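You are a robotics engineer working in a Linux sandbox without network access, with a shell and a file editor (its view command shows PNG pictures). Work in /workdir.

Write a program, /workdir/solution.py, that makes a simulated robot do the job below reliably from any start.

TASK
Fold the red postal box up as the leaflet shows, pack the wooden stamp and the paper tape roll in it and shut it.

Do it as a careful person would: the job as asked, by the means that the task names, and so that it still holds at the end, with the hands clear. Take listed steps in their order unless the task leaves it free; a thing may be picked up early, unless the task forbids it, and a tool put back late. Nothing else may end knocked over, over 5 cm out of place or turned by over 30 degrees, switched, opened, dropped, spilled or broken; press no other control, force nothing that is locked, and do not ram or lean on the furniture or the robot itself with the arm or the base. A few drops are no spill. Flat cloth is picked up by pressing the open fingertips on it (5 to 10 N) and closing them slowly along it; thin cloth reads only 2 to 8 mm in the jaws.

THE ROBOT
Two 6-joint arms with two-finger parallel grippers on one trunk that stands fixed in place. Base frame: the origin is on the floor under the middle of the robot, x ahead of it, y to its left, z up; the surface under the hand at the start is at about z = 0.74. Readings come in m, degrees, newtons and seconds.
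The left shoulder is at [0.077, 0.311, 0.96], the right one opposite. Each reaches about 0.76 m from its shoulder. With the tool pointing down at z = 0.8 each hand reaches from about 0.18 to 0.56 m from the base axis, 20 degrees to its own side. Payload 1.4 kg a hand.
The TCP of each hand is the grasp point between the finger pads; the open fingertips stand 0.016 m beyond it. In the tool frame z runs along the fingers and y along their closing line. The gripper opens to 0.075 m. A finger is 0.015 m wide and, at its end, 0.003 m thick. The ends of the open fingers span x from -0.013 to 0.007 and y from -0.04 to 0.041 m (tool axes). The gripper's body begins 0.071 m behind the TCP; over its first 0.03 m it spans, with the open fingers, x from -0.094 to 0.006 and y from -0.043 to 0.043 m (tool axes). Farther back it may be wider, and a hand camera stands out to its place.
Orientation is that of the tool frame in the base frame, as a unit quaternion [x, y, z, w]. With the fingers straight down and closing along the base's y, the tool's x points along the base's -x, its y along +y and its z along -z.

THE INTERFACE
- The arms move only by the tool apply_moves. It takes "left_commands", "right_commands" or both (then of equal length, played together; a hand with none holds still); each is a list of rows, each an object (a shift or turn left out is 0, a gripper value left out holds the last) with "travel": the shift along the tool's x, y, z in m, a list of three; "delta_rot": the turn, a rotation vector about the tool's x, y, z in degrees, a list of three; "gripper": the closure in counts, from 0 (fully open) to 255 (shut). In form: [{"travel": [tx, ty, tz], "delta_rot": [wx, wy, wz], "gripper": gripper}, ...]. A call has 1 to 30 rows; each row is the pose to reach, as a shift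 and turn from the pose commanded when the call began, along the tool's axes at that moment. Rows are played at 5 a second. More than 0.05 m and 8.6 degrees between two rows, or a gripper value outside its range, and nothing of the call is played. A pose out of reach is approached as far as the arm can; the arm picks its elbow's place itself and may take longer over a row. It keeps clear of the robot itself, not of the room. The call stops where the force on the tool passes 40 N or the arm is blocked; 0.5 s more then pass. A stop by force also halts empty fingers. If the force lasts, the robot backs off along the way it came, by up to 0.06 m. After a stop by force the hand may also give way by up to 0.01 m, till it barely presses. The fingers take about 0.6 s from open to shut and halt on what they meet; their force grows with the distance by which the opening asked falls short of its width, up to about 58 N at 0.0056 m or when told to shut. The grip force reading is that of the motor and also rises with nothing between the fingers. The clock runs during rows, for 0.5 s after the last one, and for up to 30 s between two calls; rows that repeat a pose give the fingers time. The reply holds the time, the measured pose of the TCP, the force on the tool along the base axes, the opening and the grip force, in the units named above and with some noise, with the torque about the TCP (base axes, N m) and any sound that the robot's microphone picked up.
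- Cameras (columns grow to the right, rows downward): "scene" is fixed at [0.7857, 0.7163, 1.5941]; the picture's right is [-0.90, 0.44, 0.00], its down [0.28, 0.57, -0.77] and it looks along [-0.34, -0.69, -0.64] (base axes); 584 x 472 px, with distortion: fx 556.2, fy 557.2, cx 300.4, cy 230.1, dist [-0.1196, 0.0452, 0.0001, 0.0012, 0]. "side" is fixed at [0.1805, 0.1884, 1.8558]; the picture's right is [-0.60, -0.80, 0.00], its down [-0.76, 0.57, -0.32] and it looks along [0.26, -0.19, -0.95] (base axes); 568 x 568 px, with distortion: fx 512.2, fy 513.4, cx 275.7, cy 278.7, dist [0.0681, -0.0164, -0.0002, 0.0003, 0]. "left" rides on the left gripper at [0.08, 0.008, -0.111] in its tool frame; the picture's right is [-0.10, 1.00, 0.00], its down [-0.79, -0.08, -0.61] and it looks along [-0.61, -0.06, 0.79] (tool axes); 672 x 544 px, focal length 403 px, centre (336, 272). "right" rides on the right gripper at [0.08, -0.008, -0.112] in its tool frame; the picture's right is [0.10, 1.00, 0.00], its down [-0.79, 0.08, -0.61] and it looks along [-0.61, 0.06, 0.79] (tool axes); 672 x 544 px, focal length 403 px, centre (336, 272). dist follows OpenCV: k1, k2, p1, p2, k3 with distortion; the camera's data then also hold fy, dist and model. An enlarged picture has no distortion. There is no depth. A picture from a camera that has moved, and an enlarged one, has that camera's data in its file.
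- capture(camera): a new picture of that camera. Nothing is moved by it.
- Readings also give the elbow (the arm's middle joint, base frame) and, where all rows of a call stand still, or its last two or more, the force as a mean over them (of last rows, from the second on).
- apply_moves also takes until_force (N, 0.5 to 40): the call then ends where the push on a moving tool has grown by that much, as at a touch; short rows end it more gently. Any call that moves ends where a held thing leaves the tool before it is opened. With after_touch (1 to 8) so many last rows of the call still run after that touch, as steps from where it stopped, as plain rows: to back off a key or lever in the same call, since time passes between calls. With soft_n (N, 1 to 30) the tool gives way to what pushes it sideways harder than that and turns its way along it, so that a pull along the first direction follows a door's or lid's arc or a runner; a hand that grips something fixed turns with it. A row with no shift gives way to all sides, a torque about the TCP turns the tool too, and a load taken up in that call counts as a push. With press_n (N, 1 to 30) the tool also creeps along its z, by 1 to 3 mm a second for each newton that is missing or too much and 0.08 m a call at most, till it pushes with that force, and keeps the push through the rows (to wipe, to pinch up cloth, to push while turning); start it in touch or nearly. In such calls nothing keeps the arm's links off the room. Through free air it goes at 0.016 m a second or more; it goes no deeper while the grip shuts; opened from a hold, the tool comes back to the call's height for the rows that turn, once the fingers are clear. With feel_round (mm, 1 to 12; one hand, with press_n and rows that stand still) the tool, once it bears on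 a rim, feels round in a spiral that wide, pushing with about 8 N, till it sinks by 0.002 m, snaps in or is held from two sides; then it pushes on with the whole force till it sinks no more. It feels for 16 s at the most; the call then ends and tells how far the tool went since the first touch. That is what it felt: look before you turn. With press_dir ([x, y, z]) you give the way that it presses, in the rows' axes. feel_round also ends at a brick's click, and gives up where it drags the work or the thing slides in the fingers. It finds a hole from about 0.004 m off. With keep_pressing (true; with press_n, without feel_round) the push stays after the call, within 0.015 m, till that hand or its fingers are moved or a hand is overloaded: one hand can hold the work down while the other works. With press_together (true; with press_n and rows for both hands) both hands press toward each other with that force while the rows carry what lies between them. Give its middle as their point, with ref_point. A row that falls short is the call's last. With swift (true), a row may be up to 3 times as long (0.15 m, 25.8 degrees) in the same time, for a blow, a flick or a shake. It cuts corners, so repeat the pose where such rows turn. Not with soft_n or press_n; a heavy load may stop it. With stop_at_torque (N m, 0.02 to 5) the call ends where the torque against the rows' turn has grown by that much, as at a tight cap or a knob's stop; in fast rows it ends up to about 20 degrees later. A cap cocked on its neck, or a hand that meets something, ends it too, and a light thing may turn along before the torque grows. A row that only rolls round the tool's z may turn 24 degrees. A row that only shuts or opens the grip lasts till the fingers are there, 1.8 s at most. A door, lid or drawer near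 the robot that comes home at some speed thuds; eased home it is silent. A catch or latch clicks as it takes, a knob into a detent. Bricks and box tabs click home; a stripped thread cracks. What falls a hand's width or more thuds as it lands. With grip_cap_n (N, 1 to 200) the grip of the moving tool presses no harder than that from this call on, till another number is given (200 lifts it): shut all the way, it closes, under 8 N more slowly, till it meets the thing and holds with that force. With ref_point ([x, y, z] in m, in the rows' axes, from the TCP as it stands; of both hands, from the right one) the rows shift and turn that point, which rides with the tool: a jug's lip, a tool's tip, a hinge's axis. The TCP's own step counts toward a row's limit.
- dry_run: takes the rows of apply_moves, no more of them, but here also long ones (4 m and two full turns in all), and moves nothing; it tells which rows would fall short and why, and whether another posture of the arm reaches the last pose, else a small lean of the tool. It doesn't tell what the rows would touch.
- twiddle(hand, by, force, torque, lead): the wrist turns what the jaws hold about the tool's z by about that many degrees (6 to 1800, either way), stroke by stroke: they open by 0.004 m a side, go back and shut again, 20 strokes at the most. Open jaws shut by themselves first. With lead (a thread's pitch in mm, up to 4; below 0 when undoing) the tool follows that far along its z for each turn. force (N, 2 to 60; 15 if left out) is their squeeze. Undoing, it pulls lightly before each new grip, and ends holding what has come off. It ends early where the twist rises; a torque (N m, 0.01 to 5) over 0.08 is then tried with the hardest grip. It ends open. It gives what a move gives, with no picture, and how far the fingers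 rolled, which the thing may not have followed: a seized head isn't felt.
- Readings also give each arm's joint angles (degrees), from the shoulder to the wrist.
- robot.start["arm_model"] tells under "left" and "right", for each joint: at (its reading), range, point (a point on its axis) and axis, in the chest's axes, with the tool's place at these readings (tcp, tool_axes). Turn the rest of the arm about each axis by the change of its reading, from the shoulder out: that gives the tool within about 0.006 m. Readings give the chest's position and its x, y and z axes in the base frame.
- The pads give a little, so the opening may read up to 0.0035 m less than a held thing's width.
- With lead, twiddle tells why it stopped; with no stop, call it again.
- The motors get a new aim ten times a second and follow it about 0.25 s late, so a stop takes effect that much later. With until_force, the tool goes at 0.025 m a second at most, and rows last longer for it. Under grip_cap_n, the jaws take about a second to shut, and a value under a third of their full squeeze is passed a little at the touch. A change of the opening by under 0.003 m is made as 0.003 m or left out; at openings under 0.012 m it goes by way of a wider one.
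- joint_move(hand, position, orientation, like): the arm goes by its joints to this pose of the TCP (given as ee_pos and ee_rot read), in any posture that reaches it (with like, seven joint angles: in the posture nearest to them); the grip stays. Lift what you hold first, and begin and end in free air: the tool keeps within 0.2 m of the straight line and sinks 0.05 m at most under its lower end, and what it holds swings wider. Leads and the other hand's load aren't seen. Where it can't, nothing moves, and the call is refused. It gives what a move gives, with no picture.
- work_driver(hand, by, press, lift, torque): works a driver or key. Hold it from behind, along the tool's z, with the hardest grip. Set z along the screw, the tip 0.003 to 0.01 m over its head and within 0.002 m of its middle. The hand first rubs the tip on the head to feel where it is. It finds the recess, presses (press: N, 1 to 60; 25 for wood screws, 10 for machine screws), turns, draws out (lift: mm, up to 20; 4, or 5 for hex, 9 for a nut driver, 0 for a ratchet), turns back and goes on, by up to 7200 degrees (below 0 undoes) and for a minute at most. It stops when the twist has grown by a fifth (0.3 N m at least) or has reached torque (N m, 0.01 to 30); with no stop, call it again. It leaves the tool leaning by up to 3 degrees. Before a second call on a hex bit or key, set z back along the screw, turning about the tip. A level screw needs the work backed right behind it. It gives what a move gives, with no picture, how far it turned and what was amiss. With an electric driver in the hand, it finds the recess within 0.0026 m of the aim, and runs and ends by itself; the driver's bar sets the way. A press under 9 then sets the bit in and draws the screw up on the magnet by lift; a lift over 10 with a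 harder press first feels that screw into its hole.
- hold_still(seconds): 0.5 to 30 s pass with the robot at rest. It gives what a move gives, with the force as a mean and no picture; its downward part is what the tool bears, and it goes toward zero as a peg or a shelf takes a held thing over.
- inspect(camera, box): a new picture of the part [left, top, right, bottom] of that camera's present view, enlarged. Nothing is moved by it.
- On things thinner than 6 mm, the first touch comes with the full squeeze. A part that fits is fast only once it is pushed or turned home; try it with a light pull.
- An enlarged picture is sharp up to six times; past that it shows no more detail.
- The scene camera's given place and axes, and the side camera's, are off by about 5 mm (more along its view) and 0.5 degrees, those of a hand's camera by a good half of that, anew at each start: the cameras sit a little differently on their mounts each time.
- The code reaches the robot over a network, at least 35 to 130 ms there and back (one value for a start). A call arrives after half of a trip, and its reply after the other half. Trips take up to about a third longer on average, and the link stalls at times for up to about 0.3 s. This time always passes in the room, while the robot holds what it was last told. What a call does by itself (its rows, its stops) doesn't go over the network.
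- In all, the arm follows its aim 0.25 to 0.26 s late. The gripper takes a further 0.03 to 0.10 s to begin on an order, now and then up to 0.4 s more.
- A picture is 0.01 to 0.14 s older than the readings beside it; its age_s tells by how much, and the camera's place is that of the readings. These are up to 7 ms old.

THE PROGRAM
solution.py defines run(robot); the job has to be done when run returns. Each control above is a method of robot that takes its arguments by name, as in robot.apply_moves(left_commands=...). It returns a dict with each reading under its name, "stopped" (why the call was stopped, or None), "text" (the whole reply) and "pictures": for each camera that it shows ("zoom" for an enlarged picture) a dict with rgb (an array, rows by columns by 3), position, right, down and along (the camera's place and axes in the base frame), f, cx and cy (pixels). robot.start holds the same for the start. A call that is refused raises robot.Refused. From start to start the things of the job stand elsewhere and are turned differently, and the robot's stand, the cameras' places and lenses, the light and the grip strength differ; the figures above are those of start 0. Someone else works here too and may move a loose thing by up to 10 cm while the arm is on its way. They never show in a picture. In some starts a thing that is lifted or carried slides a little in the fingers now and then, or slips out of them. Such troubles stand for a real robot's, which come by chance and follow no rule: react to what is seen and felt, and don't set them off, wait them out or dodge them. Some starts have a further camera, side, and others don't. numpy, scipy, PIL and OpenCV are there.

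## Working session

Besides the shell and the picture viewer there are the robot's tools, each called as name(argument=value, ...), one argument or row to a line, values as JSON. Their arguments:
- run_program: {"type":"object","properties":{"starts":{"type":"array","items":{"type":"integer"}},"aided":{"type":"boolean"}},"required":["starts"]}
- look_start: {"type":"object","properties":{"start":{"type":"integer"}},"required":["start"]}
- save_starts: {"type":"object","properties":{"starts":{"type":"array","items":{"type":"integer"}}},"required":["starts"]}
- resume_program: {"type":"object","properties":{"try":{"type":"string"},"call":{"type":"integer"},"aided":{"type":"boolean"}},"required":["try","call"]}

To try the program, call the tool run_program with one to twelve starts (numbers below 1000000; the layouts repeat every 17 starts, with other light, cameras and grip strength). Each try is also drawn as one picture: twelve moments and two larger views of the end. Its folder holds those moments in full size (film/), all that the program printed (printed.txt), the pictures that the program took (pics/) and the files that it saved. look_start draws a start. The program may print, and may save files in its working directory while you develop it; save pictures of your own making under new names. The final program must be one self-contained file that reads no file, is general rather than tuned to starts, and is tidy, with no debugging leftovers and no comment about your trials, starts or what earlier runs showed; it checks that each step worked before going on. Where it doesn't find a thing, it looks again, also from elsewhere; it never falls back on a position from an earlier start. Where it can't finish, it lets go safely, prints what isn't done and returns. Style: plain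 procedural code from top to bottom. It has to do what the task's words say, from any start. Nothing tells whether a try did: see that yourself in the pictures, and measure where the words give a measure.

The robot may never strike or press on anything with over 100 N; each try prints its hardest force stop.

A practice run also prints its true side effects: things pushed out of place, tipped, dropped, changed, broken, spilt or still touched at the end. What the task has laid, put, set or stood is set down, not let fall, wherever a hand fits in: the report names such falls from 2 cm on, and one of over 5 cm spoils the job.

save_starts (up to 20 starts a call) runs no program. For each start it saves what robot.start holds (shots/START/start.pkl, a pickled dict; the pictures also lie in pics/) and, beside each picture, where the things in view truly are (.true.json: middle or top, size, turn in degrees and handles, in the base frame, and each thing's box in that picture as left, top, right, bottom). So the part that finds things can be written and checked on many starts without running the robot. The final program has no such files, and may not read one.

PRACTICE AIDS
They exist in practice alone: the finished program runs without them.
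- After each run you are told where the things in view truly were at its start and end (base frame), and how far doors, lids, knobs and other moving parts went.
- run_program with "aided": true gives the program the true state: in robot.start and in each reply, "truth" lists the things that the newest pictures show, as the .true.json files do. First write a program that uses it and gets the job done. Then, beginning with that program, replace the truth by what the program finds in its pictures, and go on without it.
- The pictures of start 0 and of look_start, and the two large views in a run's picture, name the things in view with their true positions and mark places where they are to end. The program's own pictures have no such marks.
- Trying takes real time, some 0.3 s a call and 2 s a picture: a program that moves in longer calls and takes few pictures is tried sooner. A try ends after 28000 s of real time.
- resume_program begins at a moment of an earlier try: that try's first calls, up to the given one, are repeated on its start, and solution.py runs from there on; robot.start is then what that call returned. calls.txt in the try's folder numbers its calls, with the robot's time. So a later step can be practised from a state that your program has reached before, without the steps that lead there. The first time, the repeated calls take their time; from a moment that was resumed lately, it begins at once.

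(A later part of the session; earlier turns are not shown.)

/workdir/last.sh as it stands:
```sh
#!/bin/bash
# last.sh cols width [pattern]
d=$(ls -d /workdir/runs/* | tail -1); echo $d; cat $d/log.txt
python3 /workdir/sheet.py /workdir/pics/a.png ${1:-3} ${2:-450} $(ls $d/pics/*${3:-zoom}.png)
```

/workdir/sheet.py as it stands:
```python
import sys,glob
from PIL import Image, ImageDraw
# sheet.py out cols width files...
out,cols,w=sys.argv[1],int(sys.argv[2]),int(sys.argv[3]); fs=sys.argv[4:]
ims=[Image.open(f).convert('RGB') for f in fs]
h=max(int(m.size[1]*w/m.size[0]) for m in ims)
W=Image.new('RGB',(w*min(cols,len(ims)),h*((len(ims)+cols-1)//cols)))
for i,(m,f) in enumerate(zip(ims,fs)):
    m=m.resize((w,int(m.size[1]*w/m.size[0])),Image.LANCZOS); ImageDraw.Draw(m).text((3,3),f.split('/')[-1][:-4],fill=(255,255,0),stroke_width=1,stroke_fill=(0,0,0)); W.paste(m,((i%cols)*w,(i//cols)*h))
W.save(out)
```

resume_program(
  try="012_start0",
  call=40,
  aided=true,
)

```text
start 0: the program ran to its end; ended at 134 s after 42 calls; force stops 0; side effects: kit box is still touched; picture: runs/015_start0/film.png
truly, at the start (base frame, m): red postal box middle [0.389, -0.012, 0.741], turned -97.0 degrees; wooden stamp middle [0.374, 0.184, 0.749], turned -5.0 degrees; red postal box inside top [0.391, -0.012, 0.743], turned -97.0 degrees; paper tape roll middle [0.388, -0.258, 0.749], turned 84.0 degrees; red postal box right side middle [0.375, -0.117, 0.741], turned to -0.0 degrees (shut 90.0, open 0.0); red postal box right front ear middle [0.281, -0.104, 0.741], turned to -0.0 degrees (shut 90.0, open 0.0); red postal box right back ear middle [0.467, -0.128, 0.741], turned to 0.0 degrees (shut 90.0, open 0.0); red postal box front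 wall middle [0.296, 0.0, 0.741], turned to -0.0 degrees (shut 90.0, open 0.0); red postal box wall top middle [0.269, 0.003, 0.741], turned to -0.0 degrees (shut 90.0, open 0.0); red postal box back wall middle [0.481, -0.024, 0.741], turned to -0.0 degrees (shut 90.0, open 0.0); red postal box right lid wing middle [0.559, -0.13, 0.741], turned to 0.0 degrees (shut 90.0, open 0.0); red postal box inner wall middle [0.242, 0.007, 0.741], turned to 0.0 degrees (shut 90.0, open 0.0); red postal box lid middle [0.569, -0.035, 0.741], turned to 0.0 degrees (shut 90.0, open 0.0); red postal box left side middle [0.402, 0.093, 0.741], turned to -0.0 degrees (shut 90.0, open 0.0); red postal box left front ear middle [0.308, 0.105, 0.741], turned to -0.0 degrees (shut 90.0, open 0.0); red postal box left back ear middle [0.494, 0.081, 0.741], turned to 0.0 degrees (shut 90.0, open 0.0)
truly, at the end (base frame, m): red postal box middle [0.39, -0.01, 0.741], turned -96.0 degrees; wooden stamp middle [0.374, 0.184, 0.749], turned -5.0 degrees; red postal box inside top [0.392, -0.01, 0.743], turned -96.0 degrees; paper tape roll middle [0.388, -0.258, 0.749], turned 84.0 degrees; red postal box left side middle [0.402, 0.095, 0.742], turned to 1.3 degrees (shut 90.0, open 0.0); red postal box right side middle [0.379, -0.115, 0.742], turned to 0.3 degrees (shut 90.0, open 0.0); red postal box right back ear middle [0.471, -0.124, 0.742], turned to 0.1 degrees (shut 90.0, open 0.0); red postal box left front ear middle [0.307, 0.105, 0.742], turned to 0.1 degrees (shut 90.0, open 0.0); red postal box left back ear middle [0.494, 0.085, 0.742], turned to 0.1 degrees (shut 90.0, open 0.0); red postal box front wall middle [0.298, 0.0, 0.742], turned to 0.3 degrees (shut 90.0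, open 0.0); red postal box back wall middle [0.483, -0.019, 0.741], turned to 0.1 degrees (shut 90.0, open 0.0); red postal box right front ear middle [0.285, -0.104, 0.742], turned to 0.0 degrees (shut 90.0, open 0.0); red postal box wall top middle [0.27, 0.003, 0.742], turned to -0.0 degrees (shut 90.0, open 0.0); red postal box inner wall middle [0.244, 0.006, 0.742], turned to -0.0 degrees (shut 90.0, open 0.0); red postal box right lid wing middle [0.563, -0.124, 0.742], turned to -0.0 degrees (shut 90.0, open 0.0); red postal box left lid wing middle [0.584, 0.065, 0.742], turned to 0.2 degrees (shut 90.0, open 0.0)
truly, parts that move: red postal box right side turns from 90 (shut) to 0 (open) degrees: -0 at the start, -0 to 14.8 on the way, 0.3 at the end; red postal box right front ear turns from 90 (shut) to 0 (open) degrees: -0 at the start, -0 to -0 on the way, 0 at the end; red postal box right back ear turns from 90 (shut) to 0 (open) degrees: 0 at the start, 0 to 0.1 on the way, 0.1 at the end; red postal box front wall turns from 90 (shut) to 0 (open) degrees: -0 at the start, -0 to 0.5 on the way, 0.3 at the end; red postal box wall top turns from 90 (shut) to 0 (open) degrees: -0 at the start, -0 to -0 on the way, -0 at the end; red postal box back wall turns from 90 (shut) to 0 (open) degrees: -0 at the start, -0 to 1 on the way, 0.1 at the end; red postal box right lid wing turns from 90 (shut) to 0 (open) degrees: 0 at the start, 0 to 0 on the way, -0 at the end; red postal box inner wall turns from 90 (shut) to 0 (open) degrees: 0 at the start, 0 to 0 on the way, -0 at the end
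```

```bash
cd /workdir; ./last.sh 4 400 | sed 's/box=.*t0//'
```

```text
/workdir/runs/015_start0
[43] open 5 4 r tip [ 18.7 -87.2   2.4] lag [-1.3  1.2  0.5] F [-0.4 -2.9  1.6] op 0.075
[44] 8 [0.5 0.2 4.5] 4 r tip [ 19.2 -87.    6.9] lag [-0.8  0.7 -4.5] F [ 0.  -4.2 -4. ] op 0.075
[46] 13 [ 4.2 15.1 14.8] 0.4 r tip [ 22.8 -72.2  17.2] lag [ 2.9 14.5  0.8] F [ 2.2  0.7 -1.3] op 0.075
[47] 
[50] open 5 9 r tip [ 20.5 -85.3   2.1] lag [0.5 3.1 0.2] F [-4.7 -9.9  3.8] op 0.075
[51] 8 [1.2 1.1 5.3] 4.6 r tip [ 21.7 -84.2   7.4] lag [ 1.7  3.6 -4. ] F [ 2.5 -7.7 -2.6] op 0.075
[53] 13 [1.8 1.4 8.8] 8.9 r tip [ 22.4 -83.9  10.9] lag [ 2.4  2.7 -5.5] F [ 0.4 -8.2 -3.7] op 0.075
[55] 18 [ 2.   2.5 12.9] 11.6 r tip [ 22.5 -82.8  15. ] lag [ 2.5  2.2 -6.4] F [ 0.7 -8.2 -3.2] op 0.075
[57] 29 [ 2.1  4.1 23.3] 14.8 r tip [ 22.6 -81.2  25.4] lag [ 2.6 -1.7 -7. ] F [ 0.3 -9.8 -2.7] op 0.075
[58]  Lside=1
[61] shut -3 4 r tip [  19.7 -126.    -1.1] lag [-0.3  1.   0.4] F [-0.8 -4.6  2.1] op 0.0
[62] 8 [0.8 0.8 5.7] 5.6 r tip [  20.5 -125.1    4.7] lag [ 0.5  1.2 -3.3] F [ 0.6 -4.4 -2.7] op 0.0
[64] 13 [ 0.4 13.6 14.8] 0.3 r tip [  20.2 -112.4   13.7] lag [ 0.2 12.8  0.7] F [ 0.5  0.2 -2. ] op 0.0
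[65]  Lside=1
[68] shut 5 9 r tip [  18.9 -123.1   -0.5] lag [-1.1  3.9  1. ] F [-0.2 -9.5  2.7] op 0.0
[69] 8 [0.7 1.  6. ] 5.8 r tip [  19.6 -122.1    5.5] lag [-0.4  4.2 -2.5] F [ 0.7 -7.3 -1.6] op 0.0
[71] 13 [1.  1.4 8.8] 9.2 r tip [  20.  -121.7    8.3] lag [-0.   3.6 -4.7] F [ 0.6 -8.1 -3.6] op 0.0
[73] 18 [ 7.9 44.  28.1] -0 r tip [ 26.8 -79.1  27.6] lag [ 6.8 44.4  9.6] F [ 0.8 -0.2 -1.2] op 0.0
[74]  Lside=1
[77] open 20 9 r tip [ 20.6 -85.6  13.4] lag [0.6 5.1 1.7] F [-2.4 -8.3  1.7] op 0.075
[78] 8 [0.8 0.8 5. ] 4.7 r tip [ 21.3 -84.8  18.4] lag [ 1.3  5.1 -2.8] F [ 3.5 -5.8 -3.3] op 0.075
[80] 13 [ 3.1 31.4 26.1] 0.3 r tip [ 23.6 -54.2  39.5] lag [ 3.7 34.6 13.3] F [-0.3 -0.2 -0.7] op 0.0746
[81]  Lside=1
```

```bash
cd /workdir; ls; ls dev runs; wc -l dev/*.py; cat solution.py
```

```text
cams.py
dev
e1.py
e2.py
e3.py
e4.py
e5.py
e6.py
last.sh
pics
piv.py
rect.py
runs
sheet.py
shots
show.py
solution.py
start0
dev:
__pycache__
ctl.py
kin.py
model.py
rig.py

runs:
002_start0
003_start0
005_start0
006_start13
007_start13
008_start13
009_start0
010_start0
011_start0
012_start0
013_start0
014_start0
015_start0
  296 dev/ctl.py
  110 dev/kin.py
  158 dev/model.py
  129 dev/rig.py
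  693 total
import sys; sys.path.insert(0,'/workdir/dev')
from ctl import *
def lower(p,z,x,up=(0,0,1)):
    T=B(p,z,x)
    s=np.sign(T[:3,1]@S['box'][:3,:3]@np.array(up,float))
    T[:3,3]+=s*0.0387*T[:3,1]
    return T
def run(robot):
    begin(robot,(12,40))
    x=[-1,0,0]
    S['friction']['right']=np.radians([0.2,0.85,0.5,0.5,0.6,0.5])
    for name,tilt,g,F in (('open',5,0,4),('open',5,0,9),('shut',-3,255,4),('shut',5,255,9),('open',20,0,9)):
        z=[0,np.sin(np.radians(tilt)),-np.cos(np.radians(tilt))]
        P=(lambda p: lower(p,z,x,(0,1,0))) if g==0 else (lambda p: B(p,z,x))
        box=[295,190,395,271] if g else [190,185,290,266]
        move(right=P((20,-145,30)),grips={'right':g},hold=2)
        move(right=[P((20,-140,5)),P((20,-138,-1))],step=0.004,hold=1)
        move(right=P((20,-127,-1.5)),step=0.002,hold=3,push={'right':[[0,F*k,-2] for k in (0,0,0,0,0,0.5,0.8,1)]})
        log(name,tilt,F,where('right'))
        z0=tip_of(inv(S['box'])@hand('right'))
        for zs in (np.arange(0,9.,1),np.arange(9,14.,1),np.arange(14,19.,1),np.arange(19,30.,2)):
            move(right=[P((20,-127+zz*zz/94,zz)) for zz in zs],push={'right':[0,F,0]})
            a=truth()['right side']['now']
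            t=(tip_of(inv(S['box'])@hand('right'))-z0)*1000
            log(zs[-1],t.round(1),a,where('right'))
            if t[2]>a*0.82+5: break
            picture('right',box)
        move(right=[P((20,-145,30))],step=0.01,hold=1)
        log(tline())
        if truth()['right side']['now']>5: break
    shot('side')
```

```bash
cd /workdir; cat dev/kin.py dev/rig.py dev/model.py
```

```text
import numpy as np
from scipy.spatial.transform import Rotation

HANDS = ("left", "right")
JOINTS = [0, 1, 3, 4, 5, 6]
ARM = {}


def unit(v):
    v = np.asarray(v, float)
    return v / np.linalg.norm(v)


def rot(vec):
    x, y, z = vec
    a = (x * x + y * y + z * z) ** 0.5
    if a < 1e-12:
        return np.eye(3)
    k = np.array([[0, -z, y], [z, 0, -x], [-y, x, 0]]) / a
    return np.eye(3) + np.sin(a) * k + (1 - np.cos(a)) * (k @ k)


def turn(axis, degrees):
    return rot(unit(axis) * np.radians(degrees))


def rotvec(R):
    w = np.array([R[2, 1] - R[1, 2], R[0, 2] - R[2, 0], R[1, 0] - R[0, 1]]) / 2
    s, c = np.linalg.norm(w), (np.trace(R) - 1) / 2
    if s < 1e-4:
        return w if c > 0 else Rotation.from_matrix(R).as_rotvec()
    return w * np.arctan2(s, c) / s


def pose(p=(0, 0, 0), R=None):
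    T = np.eye(4)
    T[:3, 3] = p
    if R is not None:
        T[:3, :3] = R
    return T


def inv(T):
    return pose(-T[:3, :3].T @ T[:3, 3], T[:3, :3].T)


def apply(T, pts):
    return np.asarray(pts, float) @ T[:3, :3].T + T[:3, 3]


def load_arms(start):
    chest = np.round(start["chest position"], 3)
    for h in HANDS:
        m = start["arm_model"][h]
        axes = Rotation.from_matrix(np.array(m["tool_axes"]).T).as_matrix()
        ARM[h] = dict(at=np.radians(m["at"])[JOINTS], range=np.radians(m["range"])[JOINTS],
                      point=np.array(m["point"])[JOINTS] + chest,
                      axis=np.array([unit(m["axis"][j]) for j in JOINTS]),
                      tool=pose(np.array(m["tcp"]) + chest, axes))


def forward(h, q):
    """Tool pose, joint points and joint axes at joint angles q."""
    arm = ARM[h]
    R, p = np.eye(3), np.zeros(3)
    points, axes = np.empty((6, 3)), np.empty((6, 3))
    for j in range(6):
        points[j], axes[j] = R @ arm["point"][j] + p, R @ arm["axis"][j]
        R = R @ rot(arm["axis"][j] * (q[j] - arm["at"][j]))
        p = points[j] - R @ arm["point"][j]
    return pose(p, R) @ arm["tool"], points, axes


def jacobian(T, points, axes):
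    return np.vstack([np.cross(axes, T[:3, 3] - points).T, axes.T])


def inverse(h, T, q, steps=30, shift=0):
    """Joint angles for tool pose T, found from q, and by how much (m) they miss it."""
    q = np.array(q, float)
    lo, hi = ARM[h]["range"].T + shift
    w = np.array([1, 1, 1, 0.2, 0.2, 0.2])
    for _ in range(steps):
        F, points, axes = forward(h, q)
        e = np.r_[T[:3, 3] - F[:3, 3], rotvec(T[:3, :3] @ F[:3, :3].T)] * w
        if np.linalg.norm(e) < 1e-5:
            break
        J = jacobian(F, points, axes) * w[:, None]
        dq = np.linalg.solve(J.T @ J + 1e-5 * np.eye(6), J.T @ e)
        q = np.clip(q + dq * min(1, 0.5 / (np.abs(dq).max() + 1e-9)), lo, hi)
    return q, np.linalg.norm(e)


def read_pose(r, h):
    return pose(r[h + "_ee_pos"], Rotation.from_quat(r[h + "_ee_rot"]).as_matrix())


def read_joints(r, h):
    return np.radians(r[h + "_joint angles"])[JOINTS]


def frame(z, x):
    """Orientation with its z along z and its x as near to x as it can be."""
    z = unit(z)
    x = unit(np.asarray(x, float) - z * np.dot(x, z))
    return np.column_stack([x, np.cross(z, x), z])


def blend(A, B, t):
    return pose(A[:3, 3] + t * (B[:3, 3] - A[:3, 3]), rot(t * rotvec(B[:3, :3] @ A[:3, :3].T)) @ A[:3, :3])
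import pickle, copy, os, glob
import numpy; numpy.set_printoptions(suppress=True)
import numpy as np
from kin import *

S = {}
LOG = []
_f = []

def log(*a):
    if not _f: _f.append(open('log.txt', 'a'))
    s = ' '.join(np.array2string(x, precision=4, suppress_small=True, max_line_width=200) if isinstance(x, np.ndarray) else (f'{x:.4g}' if isinstance(x, float) else str(x)) for x in a)
    _f[0].write(f"[{S.get('n',0)}] " + s + '\n'); _f[0].flush()

def short(n): return ''.join(w[0] for w in n.replace('red postal box', '').split()) or 'box'

def truth(r=None):
    r = r or S['r']
    return {t['name'].replace('red postal box ', ''): t for t in r.get('truth', [])}

def tline(r=None):
    th = truth(r)
    out = []
    for n, t in th.items():
        if 'now' in t:
            if abs(t['now']) > 0.5: out.append(f"{n.replace('left ','L').replace('right ','R').replace(' ','')}={t['now']:.0f}")
        elif n == 'red postal box': out.append(f"box={t['centre']},{t['yaw']+90:.0f},t{t['tilt']}")
    return ' '.join(out)

def begin(robot, resume=None):
    S['robot'] = robot
    if resume:
        d = glob.glob(f'/workdir/runs/{resume[0]:03d}_*')[0]
        st = pickle.load(open(f'{d}/st/{resume[1]}.pkl', 'rb'))
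        S.update(st['S']); ARM.update(st['ARM'])
        S['r'] = robot.start
        os.makedirs('st', exist_ok=True)
        return
    r = robot.start
    load_arms(r)
    S.update(r=r, n=0, cmd={h: read_pose(r, h) for h in HANDS}, grip={h: 0 for h in HANDS}, start={k: v for k, v in r.items()})
    os.makedirs('st', exist_ok=True)
    snap()

def snap():
    d = {k: v for k, v in S.items() if k not in ('robot', 'start')}
    d['r'] = {k: v for k, v in S['r'].items() if k != 'pictures'}
    pickle.dump(dict(S=d, ARM=ARM), open(f"st/{S['n']}.pkl", 'wb'))

def call(name, **kw):
    S['n'] += 1
    r = getattr(S['robot'], name)(**kw)
    if 'left_ee_pos' in r: S['r'] = r
    else: S['r'] = dict(S['r'], truth=r.get('truth', []))
    if r.get('stopped'): log('STOPPED', r['stopped'])
    for k in r:
        if not (k.startswith(('left_', 'right_', 'chest')) or 'joints allow' in k or 'times;' in k or k in ('stopped', 'text', 'clock', 'truth', 'pictures', 'taken')): log('KEY', k, r[k])
    snap()
    return r

def picture(cam, box=None):
    r = call('inspect', camera=cam, box=[int(b) for b in box]) if box is not None else call('capture', camera=cam)
    return r['pictures']['zoom' if box is not None else cam]

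def meas(h): return read_pose(S['r'], h)

def play(paths, grips=None, **kw):
    """paths: hand -> list of absolute commanded poses, one per row."""
    n = max(len(p) for p in paths.values())
    for a in range(0, n, 30):
        args = {}
        last = {}
        for h, p in paths.items():
            C = S['cmd'][h]
            rows = []
            for i in range(a, min(n, a + 30)):
                T = p[min(i, len(p) - 1)]
                D = inv(C) @ T
                row = dict(travel=[float(x) for x in D[:3, 3]], delta_rot=[float(x) for x in np.degrees(rotvec(D[:3, :3]))])
                if grips and h in grips:
                    g = grips[h]
                    row['gripper'] = int(g[min(i, len(g) - 1)] if np.ndim(g) else g)
                    S['grip'][h] = row['gripper']
                rows.append(row)
            last[h] = T
            args[h + '_commands'] = rows
        S['cmd'].update(last)
        r = call('apply_moves', **args, **kw)
        if r.get('stopped'):
            for h in paths: S['cmd'][h] = meas(h)
            snap()
            return r
    return r

def steps_between(A, B, step, ang):
    return int(max(1, np.ceil(np.linalg.norm(B[:3, 3] - A[:3, 3]) / step - 1e-6), np.ceil(np.degrees(np.linalg.norm(rotvec(B[:3, :3] @ A[:3, :3].T))) / ang - 1e-6)))

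def go(left=None, right=None, grips=None, step=0.03, ang=8, hold=0, **kw):
    """Each of left/right: a pose or list of waypoints (equal length)."""
    tg = {h: (list(t) if isinstance(t, (list, tuple)) else [t]) for h, t in (('left', left), ('right', right)) if t is not None}
    paths = {h: [] for h in tg}
    prev = {h: S['cmd'][h] for h in tg}
    for k in range(max(len(t) for t in tg.values())):
        nxt = {h: t[min(k, len(t) - 1)] for h, t in tg.items()}
        n = max(steps_between(prev[h], nxt[h], step, ang) for h in tg)
        for h in tg: paths[h] += [blend(prev[h], nxt[h], (i + 1) / n) for i in range(n)]
        prev = nxt
    for h in tg: paths[h] += [paths[h][-1]] * hold
    return play(paths, grips, **kw)

def err(h):
    M, C = meas(h), S['cmd'][h]
    return np.r_[(M[:3, 3] - C[:3, 3]) * 1000, np.degrees(rotvec(M[:3, :3] @ C[:3, :3].T))].round(1)


def jgo(grips=None, hold=0, seeds={}, **tg):
    """Joint-space move to poses."""
    qs = {}
    for h, T in tg.items():
        q0, _ = inverse(h, S['cmd'][h], read_joints(S['r'], h))
        q1, e = (T, 0) if np.ndim(T) == 1 else inverse(h, T, seeds.get(h, np.radians([20, 40, 90, 30, 90, 0])), 60)
        if e > 1e-3: log('UNREACHABLE', h, e, np.degrees(q1))
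        qs[h] = q0, q1
    n = 1
    while True:
        paths = {h: [forward(h, a + (b - a) * i / n)[0] for i in range(n + 1)] for h, (a, b) in qs.items()}
        if all(steps_between(A, B, 0.04, 8) == 1 for p in paths.values() for A, B in zip(p, p[1:])): break
        n += 1
    return play({h: p[1:] + [p[-1]] * hold for h, p in paths.items()}, grips)
import cv2
import numpy as np
from kin import *

HALF = 0.0014


def blank():
    """Panels of the blank, lying flat: name -> parent, hinge point, hinge axis, outline (mm; x to the lid, y to the left)."""
    def both(half):
        return half + [(x, -y) for x, y in half[::-1]]
    panels = {
        "base": (None, (0, 0), (0, 1), both([(-69.2, 81.6), (69.2, 81.6)])),
        "front": ("base", (-69.2, 0), (0, 1), both([(-117.1, 82.4), (-75, 82.4), (-69.2, 81.2)])),
        "top": ("front", (-117.1, 0), (0, 1), both([(-123.8, 78.1), (-117.1, 78.3)])),
        "inner": ("top", (-123.8, 0), (0, 1), both([(-168.4, 26.5), (-171.2, 29), (-171.2, 60), (-168.4, 62.5), (-168.4, 75.3), (-123.8, 78.1)])),
        "back": ("base", (69.2, 0), (0, -1), both([(69.2, 81), (117.1, 81)])),
        "lid": ("back", (117.1, 0), (0, -1), both([(117.1, 77.2), (243.8, 77.2)])),
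        "flap": ("lid", (243.8, 0), (0, -1), both([(243.8, 71.6), (283.2, 60)])),
    }
    for h, s in (("left", 1), ("right", -1)):
        def own(pts):
            return [(x, s * y) for x, y in pts[::s]]
        panels[h + " side"] = ("base", (0, s * 81.6), (s, 0), own([(-66, 128.4), (66, 128.4), (66, 81.6), (-66, 81.6)]))
        panels[h + " front ear"] = (h + " side", (-65.7, 0), (0, 1), own([(-124.5, 116.4), (-105, 126.6), (-66, 126.6), (-66, 84), (-124.5, 84)]))
        panels[h + " back ear"] = (h + " side", (65.7, 0), (0, -1), own([(66, 126.6), (101, 126.6), (120.5, 116.4), (120.5, 84), (66, 84)]))
        panels[h + " wing"] = ("lid", (0, s * 76.8), (s, 0), own([(122.8, 76.8), (124.4, 84), (129.5, 92), (138, 100), (150, 107.7), (166, 116), (222, 116), (236.8, 76.8)]))
    return {n: (p, np.array([*o, 0]) / 1000 + [0, 0, HALF], np.array([*a, 0.0]), np.array(pts) / 1000) for n, (p, o, a, pts) in panels.items()}


PANELS = blank()
NAMES = list(PANELS)
SLOTS = [np.array([(-64.5, a), (-59.8, a), (-59.8, b), (-64.5, b)]) / 1000 for a, b in ((26.6, 63), (-63, -26.6))]


def panel_poses(angles):
    """Where each panel's flat place has gone, in the box's frame, with the creases at these angles (degrees)."""
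    poses = {}
    for n, (parent, origin, axis, _) in PANELS.items():
        R = turn(axis, angles.get(n, 0.0))
        poses[n] = poses[parent] @ pose(origin - R @ origin, R) if parent else np.eye(4)
    return poses


def inside(poly, pts):
    a, b = poly, np.roll(poly, -1, 0)
    x, y = pts[:, :1], pts[:, 1:2]
    dy = np.where(b[:, 1] == a[:, 1], 1e-12, b[:, 1] - a[:, 1])
    return (((a[:, 1] > y) != (b[:, 1] > y)) & (x < a[:, 0] + (y - a[:, 1]) * (b[:, 0] - a[:, 0]) / dy)).sum(1) % 2 == 1


def rim_samples(spacing=0.003):
    """Points along the cut edges of the blank: panel number, flat place, outward normal."""
    rows = []
    for i, n in enumerate(NAMES):
        for poly in [PANELS[n][3]] + (SLOTS if n == "base" else []):
            for a, b in zip(poly, np.roll(poly, -1, 0)):
                k = max(1, int(np.linalg.norm(b - a) / spacing))
                d = unit(b - a)
                rows += [(i, *(a + (b - a) * (j + 0.5) / k), -d[1], d[0]) for j in range(k)]
    rows = np.array(rows)
    beyond = rows[:, 1:3] + 0.0007 * rows[:, 3:5]
    joined = np.any([inside(PANELS[n][3], beyond) for n in NAMES], 0) & ~np.any([inside(s, beyond) for s in SLOTS], 0)
    return rows, joined


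RIM, JOINED = rim_samples()


def camera_pose(pic):
    return pose(pic["position"], Rotation.from_matrix(np.column_stack([pic["right"], pic["down"], pic["along"]])).as_matrix())


def project(pic, pts):
    """Pixels of points given in the camera's frame."""
    z = np.maximum(pts[..., 2], 1e-3)
    x, y = pts[..., 0] / z, pts[..., 1] / z
    if "dist" in pic:
        k1, k2, p1, p2, k3 = pic["dist"]
        r2 = np.minimum(x * x + y * y, 1.0)
        g = 1 + r2 * (k1 + r2 * (k2 + r2 * k3))
        x, y = x * g + 2 * p1 * x * y + p2 * (r2 + 2 * x * x), y * g + p1 * (r2 + 2 * y * y) + 2 * p2 * x * y
    return np.stack([pic["f"] * x + pic["cx"] - 0.5, pic.get("fy", pic["f"]) * y + pic["cy"] - 0.5], -1)


def sample(img, px):
    return cv2.remap(img, px[..., 0].astype(np.float32), px[..., 1].astype(np.float32), cv2.INTER_LINEAR, borderMode=cv2.BORDER_REPLICATE)


def redness(rgb):
    """About 1 on the red card, 0 elsewhere; and a mask of the dark grey robot."""
    f = cv2.GaussianBlur(rgb.astype(np.float32), (0, 0), 0.6)
    r, g, b = f[..., 0], f[..., 1], f[..., 2]
    red = np.clip(((r - g) - (g - b)) / (r + 25), -0.2, 0.7)
    grey = ((r - g) < 0.25 * r + 3) & (f.max(2) < 110) & ((r - b) < 25)
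    grey = cv2.dilate(cv2.morphologyEx(grey.astype(np.uint8), cv2.MORPH_OPEN, np.ones((9, 9))), np.ones((5, 5)))
    return red, grey


def fit_flat(pic, box_in_cam, reaches=(40, 24, 12, 6, 4, 4), sigma=(0.02, 0.1)):
    red, grey = redness(pic["rgb"])
    rim = RIM[~JOINED]
    P = np.c_[rim[:, 1:3], np.full(len(rim), 2 * HALF)]
    N = np.c_[rim[:, 3:5], np.zeros(len(rim))]
    T, T0 = box_in_cam.copy(), box_in_cam
    H, W = red.shape
    for reach in reaches:
        C = apply(T, P)
        px = project(pic, C)
        tang = project(pic, apply(T, P + 1e-4 * np.cross([0, 0, 1], N))) - px
        out = project(pic, apply(T, P + 1e-4 * N)) - px
        n = np.c_[tang[:, 1], -tang[:, 0]]
        n *= (np.sign((n * out).sum(1)) / (np.linalg.norm(n, axis=1) + 1e-12))[:, None]
        s = np.arange(-reach - 3, reach + 3.01, 0.5)
        line = px[:, None] + s[None, :, None] * n[:, None]
        v = sample(red, line)
        bad = (sample(grey.astype(np.float32), line) > 0) | (line[..., 0] < 1) | (line[..., 1] < 1) | (line[..., 0] > W - 2) | (line[..., 1] > H - 2)
        d = np.zeros_like(v)
        d[:, 3:-3] = v[:, :-6] - v[:, 6:]
        d[cv2.dilate(bad.astype(np.uint8), np.ones((1, 9))) > 0] = 0
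        k = np.argmax(d * np.exp(-0.5 * (s / reach) ** 2), 1).clip(1, len(s) - 2)
        i = np.arange(len(k))
        a, b, c = d[i, k - 1], d[i, k], d[i, k + 1]
        off = s[k] + 0.25 * np.clip((a - c) / np.minimum(a - 2 * b + c, -1e-6), -1, 1)
        ok = (b > 0.18) & (C[:, 2] > 0.03) & ~bad[:, len(s) // 2]
        target = px + off[:, None] * n
        if ok.sum() < 8:
            return T, 0, 9, target[ok]
        for _ in range(4):
            C = apply(T, P[ok])
            p0 = project(pic, C)
            res = ((target[ok] - p0) * n[ok]).sum(1)
            mid = np.array([0, 0, 0.15])
            J = np.stack([((project(pic, C + 1e-5 * (e if j < 3 else np.cross(e, C - mid))) - p0) * n[ok]).sum(1) / 1e-5
                          for j, e in enumerate(np.r_[np.eye(3), np.eye(3)])], 1)
            w = 1 / (1 + (res / (reach / 5)) ** 2) / (reach / 3) ** 2
            D = T @ inv(T0)
            prior = np.diag(np.repeat(1 / np.array(sigma) ** 2, 3))
            x = np.r_[apply(D, mid) - mid, rotvec(D[:3, :3])]
            dx = np.linalg.solve(J.T @ (J * w[:, None]) + prior, J.T @ (w * res) - prior @ x)
            R = rot(dx[3:])
            T = pose(mid - R @ mid + dx[:3], R) @ T
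    return T, int(ok.sum()), float(np.median(np.abs(res))), target[ok]


def draw(pic, T, angles={}, pts=None, img=None, col=(0, 255, 255)):
    im = np.ascontiguousarray(pic["rgb"][..., ::-1]) if img is None else img
    poses = panel_poses(angles)
    for n in NAMES:
        for poly in [PANELS[n][3]] + (SLOTS if n == "base" else []):
            for a, b in zip(poly, np.roll(poly, -1, 0)):
                C = apply(T @ poses[n], [[*a, 2 * HALF], [*b, 2 * HALF]])
                if C[:, 2].min() > 0.02:
                    p = (project(pic, C) * 8).round().astype(int)
                    cv2.line(im, tuple(map(int, p[0])), tuple(map(int, p[1])), col, 1, cv2.LINE_AA, 3)
    if pts is not None:
        for p in pts: cv2.circle(im, tuple(int(x) for x in (p * 8).round()), 10, (255, 0, 0), -1, cv2.LINE_AA, 3)
    return im
```

```bash
cd /workdir; cat dev/ctl.py; cat last.sh sheet.py
```

```text
from rig import *
from model import *
from scipy.optimize import least_squares

TABLE = 0.74
TIP = np.array([0.0, 0.0, 0.016])
SIGN = {"left": 1, "right": -1}
MASSES = ((1.5, 1), (1.0, 2), (0.45, 3), (0.4, 4), (0.6, 5))
CAL_SIGMA = np.r_[[0.04] * 6, [0.004] * 3, [0.012] * 3, 0, 0.002, 0.004, 0.012, 0.012, 0, [0.005] * 3]


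def gravity(h, q):
    F, p, a = forward(h, q)
    centres = [(p[1] + p[2]) / 2, (p[2] + p[3]) / 2, p[4], p[5], p[5] + 0.05 * F[:3, 2]]
    tau = np.zeros(6)
    for (m, last), c in zip(MASSES, centres):
        d = c - p[:last + 1]
        tau[:last + 1] += 9.81 * m * (d[:, 0] * a[:last + 1, 1] - d[:, 1] * a[:last + 1, 0])
    return tau


def twist(x, about=np.zeros(3)):
    R = rot(x[3:6])
    return pose(about - R @ about + x[:3], R)


def true_pose(h, q, cal=None, tau=None):
    cal = S["cal"][h] if cal is None else cal
    tau = gravity(h, q) if tau is None else tau
    return twist(cal[6:12], ARM[h]["point"][0]) @ forward(h, q + cal[:6] + cal[12:18] * tau)[0]


def joints(h):
    return inverse(h, meas(h), read_joints(S["r"], h), 3)[0]


def hand(h):
    """Best guess of where the tool truly is."""
    return S["fix"][h] @ true_pose(h, joints(h))


def solve(h, T, q):
    """Joint readings at which the tool truly has pose T, and the miss."""
    cal = S["cal"][h]
    N = inv(twist(cal[6:12], ARM[h]["point"][0])) @ inv(S["fix"][h]) @ T
    for _ in range(2):
        shift = cal[:6] + cal[12:18] * gravity(h, q)
        q, miss = inverse(h, N, q + shift, 40, shift)
        q = q - shift
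    return q, miss


def mount(h, cal=None):
    cal = S["cal"][h] if cal is None else cal
    return twist(np.r_[0, 0, 0, cal[18:21]], TIP) @ S["mount"][h]


def fingertips(rgb):
    v = cv2.GaussianBlur(rgb[..., 0].astype(np.float32), (0, 0), 0.5)
    out = []
    for x0, x1 in ((190, 290), (400, 490)):
        sub = v[170:290, x0:x1]
        lo, hi = np.percentile(sub[-25:], 8), np.percentile(sub[:20], 50)
        n, lab, st, _ = cv2.connectedComponentsWithStats((sub < lo + 0.35 * (hi - lo)).astype(np.uint8))
        if n < 2 or hi - lo < 45:
            return None
        k = 1 + np.argmax(st[1:, 4])
        top = st[k, 1]
        cx = int(round(np.nonzero(lab[:top + 6] == k)[1].mean()))
        if not (5 <= top < 100 and 10 <= cx < x1 - x0 - 11):
            return None
        patch = sub[top - 4:top + 8, cx - 10:cx + 11]
        bg, fg = np.median(patch[:2]), np.percentile(patch, 5)
        cover = np.clip((bg - patch) / (bg - fg + 1e-6), 0, 1)
        cover[cover < 0.15] = 0
        y = np.interp(15, np.cumsum(cover.sum(1)), np.arange(12) + 0.5)
        w = cover * np.clip(y + 2 - np.arange(12), 0, 1)[:, None]
        out.append([x0 + cx - 10 + w.sum(0) @ np.arange(21) / (w.sum() + 1e-9), 170 + top - 4 + y])
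    return np.array(out)


def mount_from_tips(pic, given, tips):
    marks = np.array([[0.0047, -0.0398, 0.0155], [0.0047, 0.0398, 0.0155]])
    sigma = np.repeat([0.004, 0.005], 3)
    def res(x):
        return np.r_[(project(pic, apply(inv(twist(x * sigma, given[:3, 3]) @ given), marks)) - tips).ravel() / 0.3, x]
    return twist(least_squares(res, np.zeros(6)).x * sigma, given[:3, 3]) @ given


STIFFNESS = np.array([80.0, 80.0, 80.0, 10.0, 11.0, 10.0])


def yield_to(h, q, force, at=TIP):
    """By how much the soft joints give way when the point `at` of the tool pushes with this force."""
    F, points, axes = forward(h, q)
    return np.cross(axes, apply(F, at) - points) @ force / STIFFNESS


def drive(paths, grips=None, lead=1.0, push={}, at={}, **kw):
    """Play joint paths (hand -> list of joint readings), leading each joint by its friction."""
    rows = {}
    for h, qs in paths.items():
        last, way = S["aim"][h] if h in push else joints(h), S["way"][h]
        lo, hi = ARM[h]["range"].T
        out = []
        force = np.asarray(push.get(h, np.zeros(3)), float) @ S["box"][:3, :3].T
        for i, q in enumerate(qs):
            f = force[min(i, len(force) - 1)] if force.ndim == 2 else force
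            d = q - last
            moved = np.abs(d) > 0.0012
            way = np.where(moved, np.sign(d), way)
            last = np.where(moved, q, last)
            out.append(forward(h, np.clip(q + lead * way * S["friction"][h] + yield_to(h, q, f, at.get(h, TIP)), lo + 0.01, hi - 0.01))[0])
        S["way"][h], S["aim"][h] = way, qs[-1]
        rows[h] = out
    n = max(len(p) for p in rows.values())
    fine, fgrips = {h: [] for h in rows}, {h: [] for h in (grips or {})}
    prev = {h: S["cmd"][h] for h in rows}
    for i in range(n):
        nxt = {h: p[min(i, len(p) - 1)] for h, p in rows.items()}
        k = max(steps_between(prev[h], nxt[h], 0.048, 8.4) for h in rows)
        for h in rows:
            fine[h] += [blend(prev[h], nxt[h], (j + 1) / k) for j in range(k)]
        for h, g in (grips or {}).items():
            fgrips[h] += [g[min(i, len(g) - 1)] if np.ndim(g) else g] * k
        prev = nxt
    return play(fine, fgrips, **kw)


def goal(h):
    return S["fix"][h] @ true_pose(h, S["aim"][h])


def move(left=None, right=None, grips=None, step=0.02, ang=6, hold=0, **kw):
    """Straight lines through true poses."""
    tg = {h: (list(t) if isinstance(t, (list, tuple)) else [t]) for h, t in (("left", left), ("right", right)) if t is not None}
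    prev = {h: goal(h) for h in tg}
    paths = {h: [] for h in tg}
    q = {h: S["aim"][h] for h in tg}
    worst = 0
    for k in range(max(len(t) for t in tg.values())):
        nxt = {h: t[min(k, len(t) - 1)] for h, t in tg.items()}
        n = max(steps_between(prev[h], nxt[h], step, ang) for h in tg)
        for h in tg:
            for i in range(n):
                q[h], miss = solve(h, blend(prev[h], nxt[h], (i + 1) / n), q[h])
                worst = max(worst, miss)
                paths[h].append(q[h])
        prev = nxt
    if worst > 0.001: log("MISS", worst, {h: np.degrees(v).round() for h, v in q.items()})
    return drive({h: p + [p[-1]] * hold for h, p in paths.items()}, grips, **kw)


SEED = np.radians([20, 40, 90, 30, 90, 0])


def swing(grips=None, hold=0, lead=1.0, **tg):
    """Joint-space move to true poses or joint readings."""
    ends = {}
    for h, T in tg.items():
        q, miss = (T, 0) if np.ndim(T) == 1 else solve(h, T, SEED)
        if miss > 0.001: log("MISS", h, miss, np.degrees(q).round())
        ends[h] = S["aim"][h], q
    n = max(max(steps_between(forward(h, a)[0], forward(h, b)[0], 0.035, 7), int(np.abs(b - a).max() / 0.12) + 1) for h, (a, b) in ends.items())
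    return drive({h: [a + (b - a) * (i + 1) / n for i in range(n)] + [b] * hold for h, (a, b) in ends.items()}, grips, lead)


def tool(tip, z, x):
    R = frame(z, x)
    return pose(np.asarray(tip, float) - R @ TIP, R)


def tip_of(T):
    return apply(T, TIP)


def in_box(T):
    return S["box"] @ T


def setup():
    r = S["r"]
    S.update(cal={h: np.zeros(21) for h in HANDS}, fix={h: np.eye(4) for h in HANDS}, way={h: np.zeros(6) for h in HANDS},
             aim={h: joints(h) for h in HANDS}, friction={h: np.radians([0.3, 0.9, 0.5, 0.45, 0.6, 0.5]) for h in HANDS},
             mount={h: inv(meas(h)) @ camera_pose(r["pictures"][h]) for h in HANDS})


def park_pose(h):
    return tool([0.27, 0.40 * SIGN[h], 0.93], [0, 0, -1], [-1, 0, 0])


def survey_poses(h):
    """Postures from which the hand's camera sees the blank, as unlike each other as the work will ask for."""
    s = SIGN[h]
    out = []
    for (u, v), lean, side, roll, dist in (((0.03, 0.0), 10, 0, 0, 0.15), ((-0.04, 0.03), 10, 0, 70, 0.11), ((-0.03, 0.05), 40, 0, 60, 0.12), ((0.06, 0.02), 40, 0, 0, 0.12),
                                           ((0.10, 0.03), 25, 20, -60, 0.12), ((0.0, 0.03), 40, -25, -60, 0.12), ((-0.08, 0.03), 5, 15, -60, 0.11), ((0.0, 0.07), 15, -25, 0, 0.10)):
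        spot = apply(S["box"], [u, s * v, 0])
        out_dir = unit((spot - ARM[h]["point"][0]) * [1, 1, 0])
        across = np.cross([0, 0, 1], out_dir)
        for more in (0, 10, 20, 30):
            R = turn(out_dir, s * side) @ turn(across, -(lean + more)) @ frame([0, 0, -1], -out_dir) @ turn([0, 0, 1], s * roll)
            T = pose(spot - R @ unit([-0.25, 0, 1]) * dist - R @ [0.04, 0, 0], R)
            T[2, 3] = max(T[2, 3], TABLE + 0.085)
            q, miss = solve(h, T, SEED)
            lo, hi = ARM[h]["range"].T
            if miss < 1e-4 and np.all((q > lo + 0.1) & (q < hi - 0.1)) and q[2] > 0.4:
                out.append(q)
                break
    return out


def calibrate(obs):
    """Fit both arms' errors and the blank's place to the blank as the hands' cameras saw it."""
    B0 = S["box"]
    def unpack(x):
        return {h: x[3 + 21 * i:24 + 21 * i] * CAL_SIGMA for i, h in enumerate(HANDS)}, B0 @ twist(np.r_[x[:2] * 0.01, 0, 0, 0, x[2] * 0.03])
    taus = [gravity(h, q) for h, q, _ in obs]
    def errors(x):
        cal, B = unpack(x)
        out = []
        for (h, q, seen), tau in zip(obs, taus):
            F = true_pose(h, q, cal[h], tau)
            G = B @ inv(seen) @ inv(mount(h, cal[h]))
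            out.append(np.r_[(tip_of(F) - tip_of(G)) / 0.0007, rotvec(F[:3, :3] @ G[:3, :3].T) / 0.004])
        return np.array(out)
    fit = least_squares(lambda x: np.r_[errors(x).ravel(), x], np.zeros(45), loss="soft_l1", f_scale=2, max_nfev=25)
    S["cal"], S["box"] = unpack(fit.x)
    return errors(fit.x) * np.repeat([0.7, 0.23], 3)


def survey():
    obs = []
    swing(left=park_pose("left"), right=park_pose("right"))
    for h in HANDS:
        tips, lags, mine = [], [], []
        for q in survey_poses(h):
            before = joints(h)
            swing(**{h: q}, hold=2, lead=0)
            pic = picture(h)
            now = joints(h)
            lags.append(np.where(np.abs(q - before) > 0.05, (q - now) * np.sign(q - before), np.nan))
            guess = inv(hand(h) @ mount(h)) @ S["box"]
            seen, n, res, pts = fit_flat(pic, guess)
            cv2.imwrite(f"sv{S['n']}.png", draw(pic, seen, pts=pts))
            if n > 120 and res < 0.6:
                obs.append((h, now, seen))
                S["fix"][h] = S["box"] @ inv(seen) @ inv(mount(h)) @ inv(true_pose(h, now))
            else: log('bad fit', h, n, res)
            t = fingertips(pic["rgb"])
            if t is not None:
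                tips.append(t)
        S["fix"][h] = np.eye(4)
        S["mount"][h] = mount_from_tips(pic, S["mount"][h], np.median(tips, 0))
        S["friction"][h] = np.nanmedian(lags, 0)
        log(h, "friction", np.degrees(S["friction"][h]).round(2), np.degrees(np.nanstd(lags, 0)).round(2), "mount", S["mount"][h][:3, 3], len(tips))
        swing(**{h: park_pose(h)})
    e = calibrate(obs)
    S["obs"] = obs
    log("cal rms", e.std(0).round(2), "max", np.abs(e).max(0).round(2), len(obs), "box", S["box"][:3, 3], np.degrees(rotvec(S["box"][:3, :3]))[2])
    for h in HANDS: log(h, np.degrees(S["cal"][h][:6]).round(1), (S["cal"][h][6:9] * 1000).round(1), np.degrees(S["cal"][h][9:]).round(2))
    snap()


def true_box():
    t = truth()["red postal box"]
    return pose([*t["centre"][:2], TABLE], turn([0, 0, 1], t["yaw"] + 90))


def where(h):
    T = inv(S["box"]) @ hand(h)
    G = inv(S["box"]) @ goal(h)
    return f"{h[0]} tip {(tip_of(T) * 1000).round(1)} lag {((tip_of(T) - tip_of(G)) * 1000).round(1)} F {(np.array(S['r'][h + '_contact_force']) @ S['box'][:3, :3]).round(1)} op {S['r'][h + '_opening']}"


def B(tip_mm, z, x):
    return in_box(tool(np.array(tip_mm, float) / 1000, z, x))


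def shot(cam="scene", at=(0, 0, 20), w=0.17):
    if "fixed" not in S:
        S["fixed"] = {c: {k: v for k, v in p.items() if k != "rgb"} for c, p in pickle.load(open(f"/workdir/shots/{S.get('startno', 0)}/start.pkl", "rb"))["pictures"].items()}
    pic = S["fixed"][cam]
    C = apply(inv(camera_pose(pic)) @ S["box"], np.array(at) / 1000)
    px = project(pic, C)
    r = min(w * pic["f"] / C[2], 200)
    W, H = (584, 472) if cam == "scene" else (568, 568)
    px = np.clip(px, [r + 1, r + 1], [W - r - 1, H - r - 1])
    return picture(cam, [px[0] - r, px[1] - r, px[0] + r, px[1] + r])


def settle(h, tol=0.001, tries=3):
    for _ in range(tries):
        if np.linalg.norm(tip_of(hand(h)) - tip_of(goal(h))) < tol:
            break
        drive({h: [S["aim"][h]] * 2})
#!/bin/bash
# last.sh cols width [pattern]
d=$(ls -d /workdir/runs/* | tail -1); echo $d; cat $d/log.txt
python3 /workdir/sheet.py /workdir/pics/a.png ${1:-3} ${2:-450} $(ls $d/pics/*${3:-zoom}.png)
import sys,glob
from PIL import Image, ImageDraw
# sheet.py out cols width files...
out,cols,w=sys.argv[1],int(sys.argv[2]),int(sys.argv[3]); fs=sys.argv[4:]
ims=[Image.open(f).convert('RGB') for f in fs]
h=max(int(m.size[1]*w/m.size[0]) for m in ims)
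W=Image.new('RGB',(w*min(cols,len(ims)),h*((len(ims)+cols-1)//cols)))
for i,(m,f) in enumerate(zip(ims,fs)):
    m=m.resize((w,int(m.size[1]*w/m.size[0])),Image.LANCZOS); ImageDraw.Draw(m).text((3,3),f.split('/')[-1][:-4],fill=(255,255,0),stroke_width=1,stroke_fill=(0,0,0)); W.paste(m,((i%cols)*w,(i//cols)*h))
W.save(out)
```

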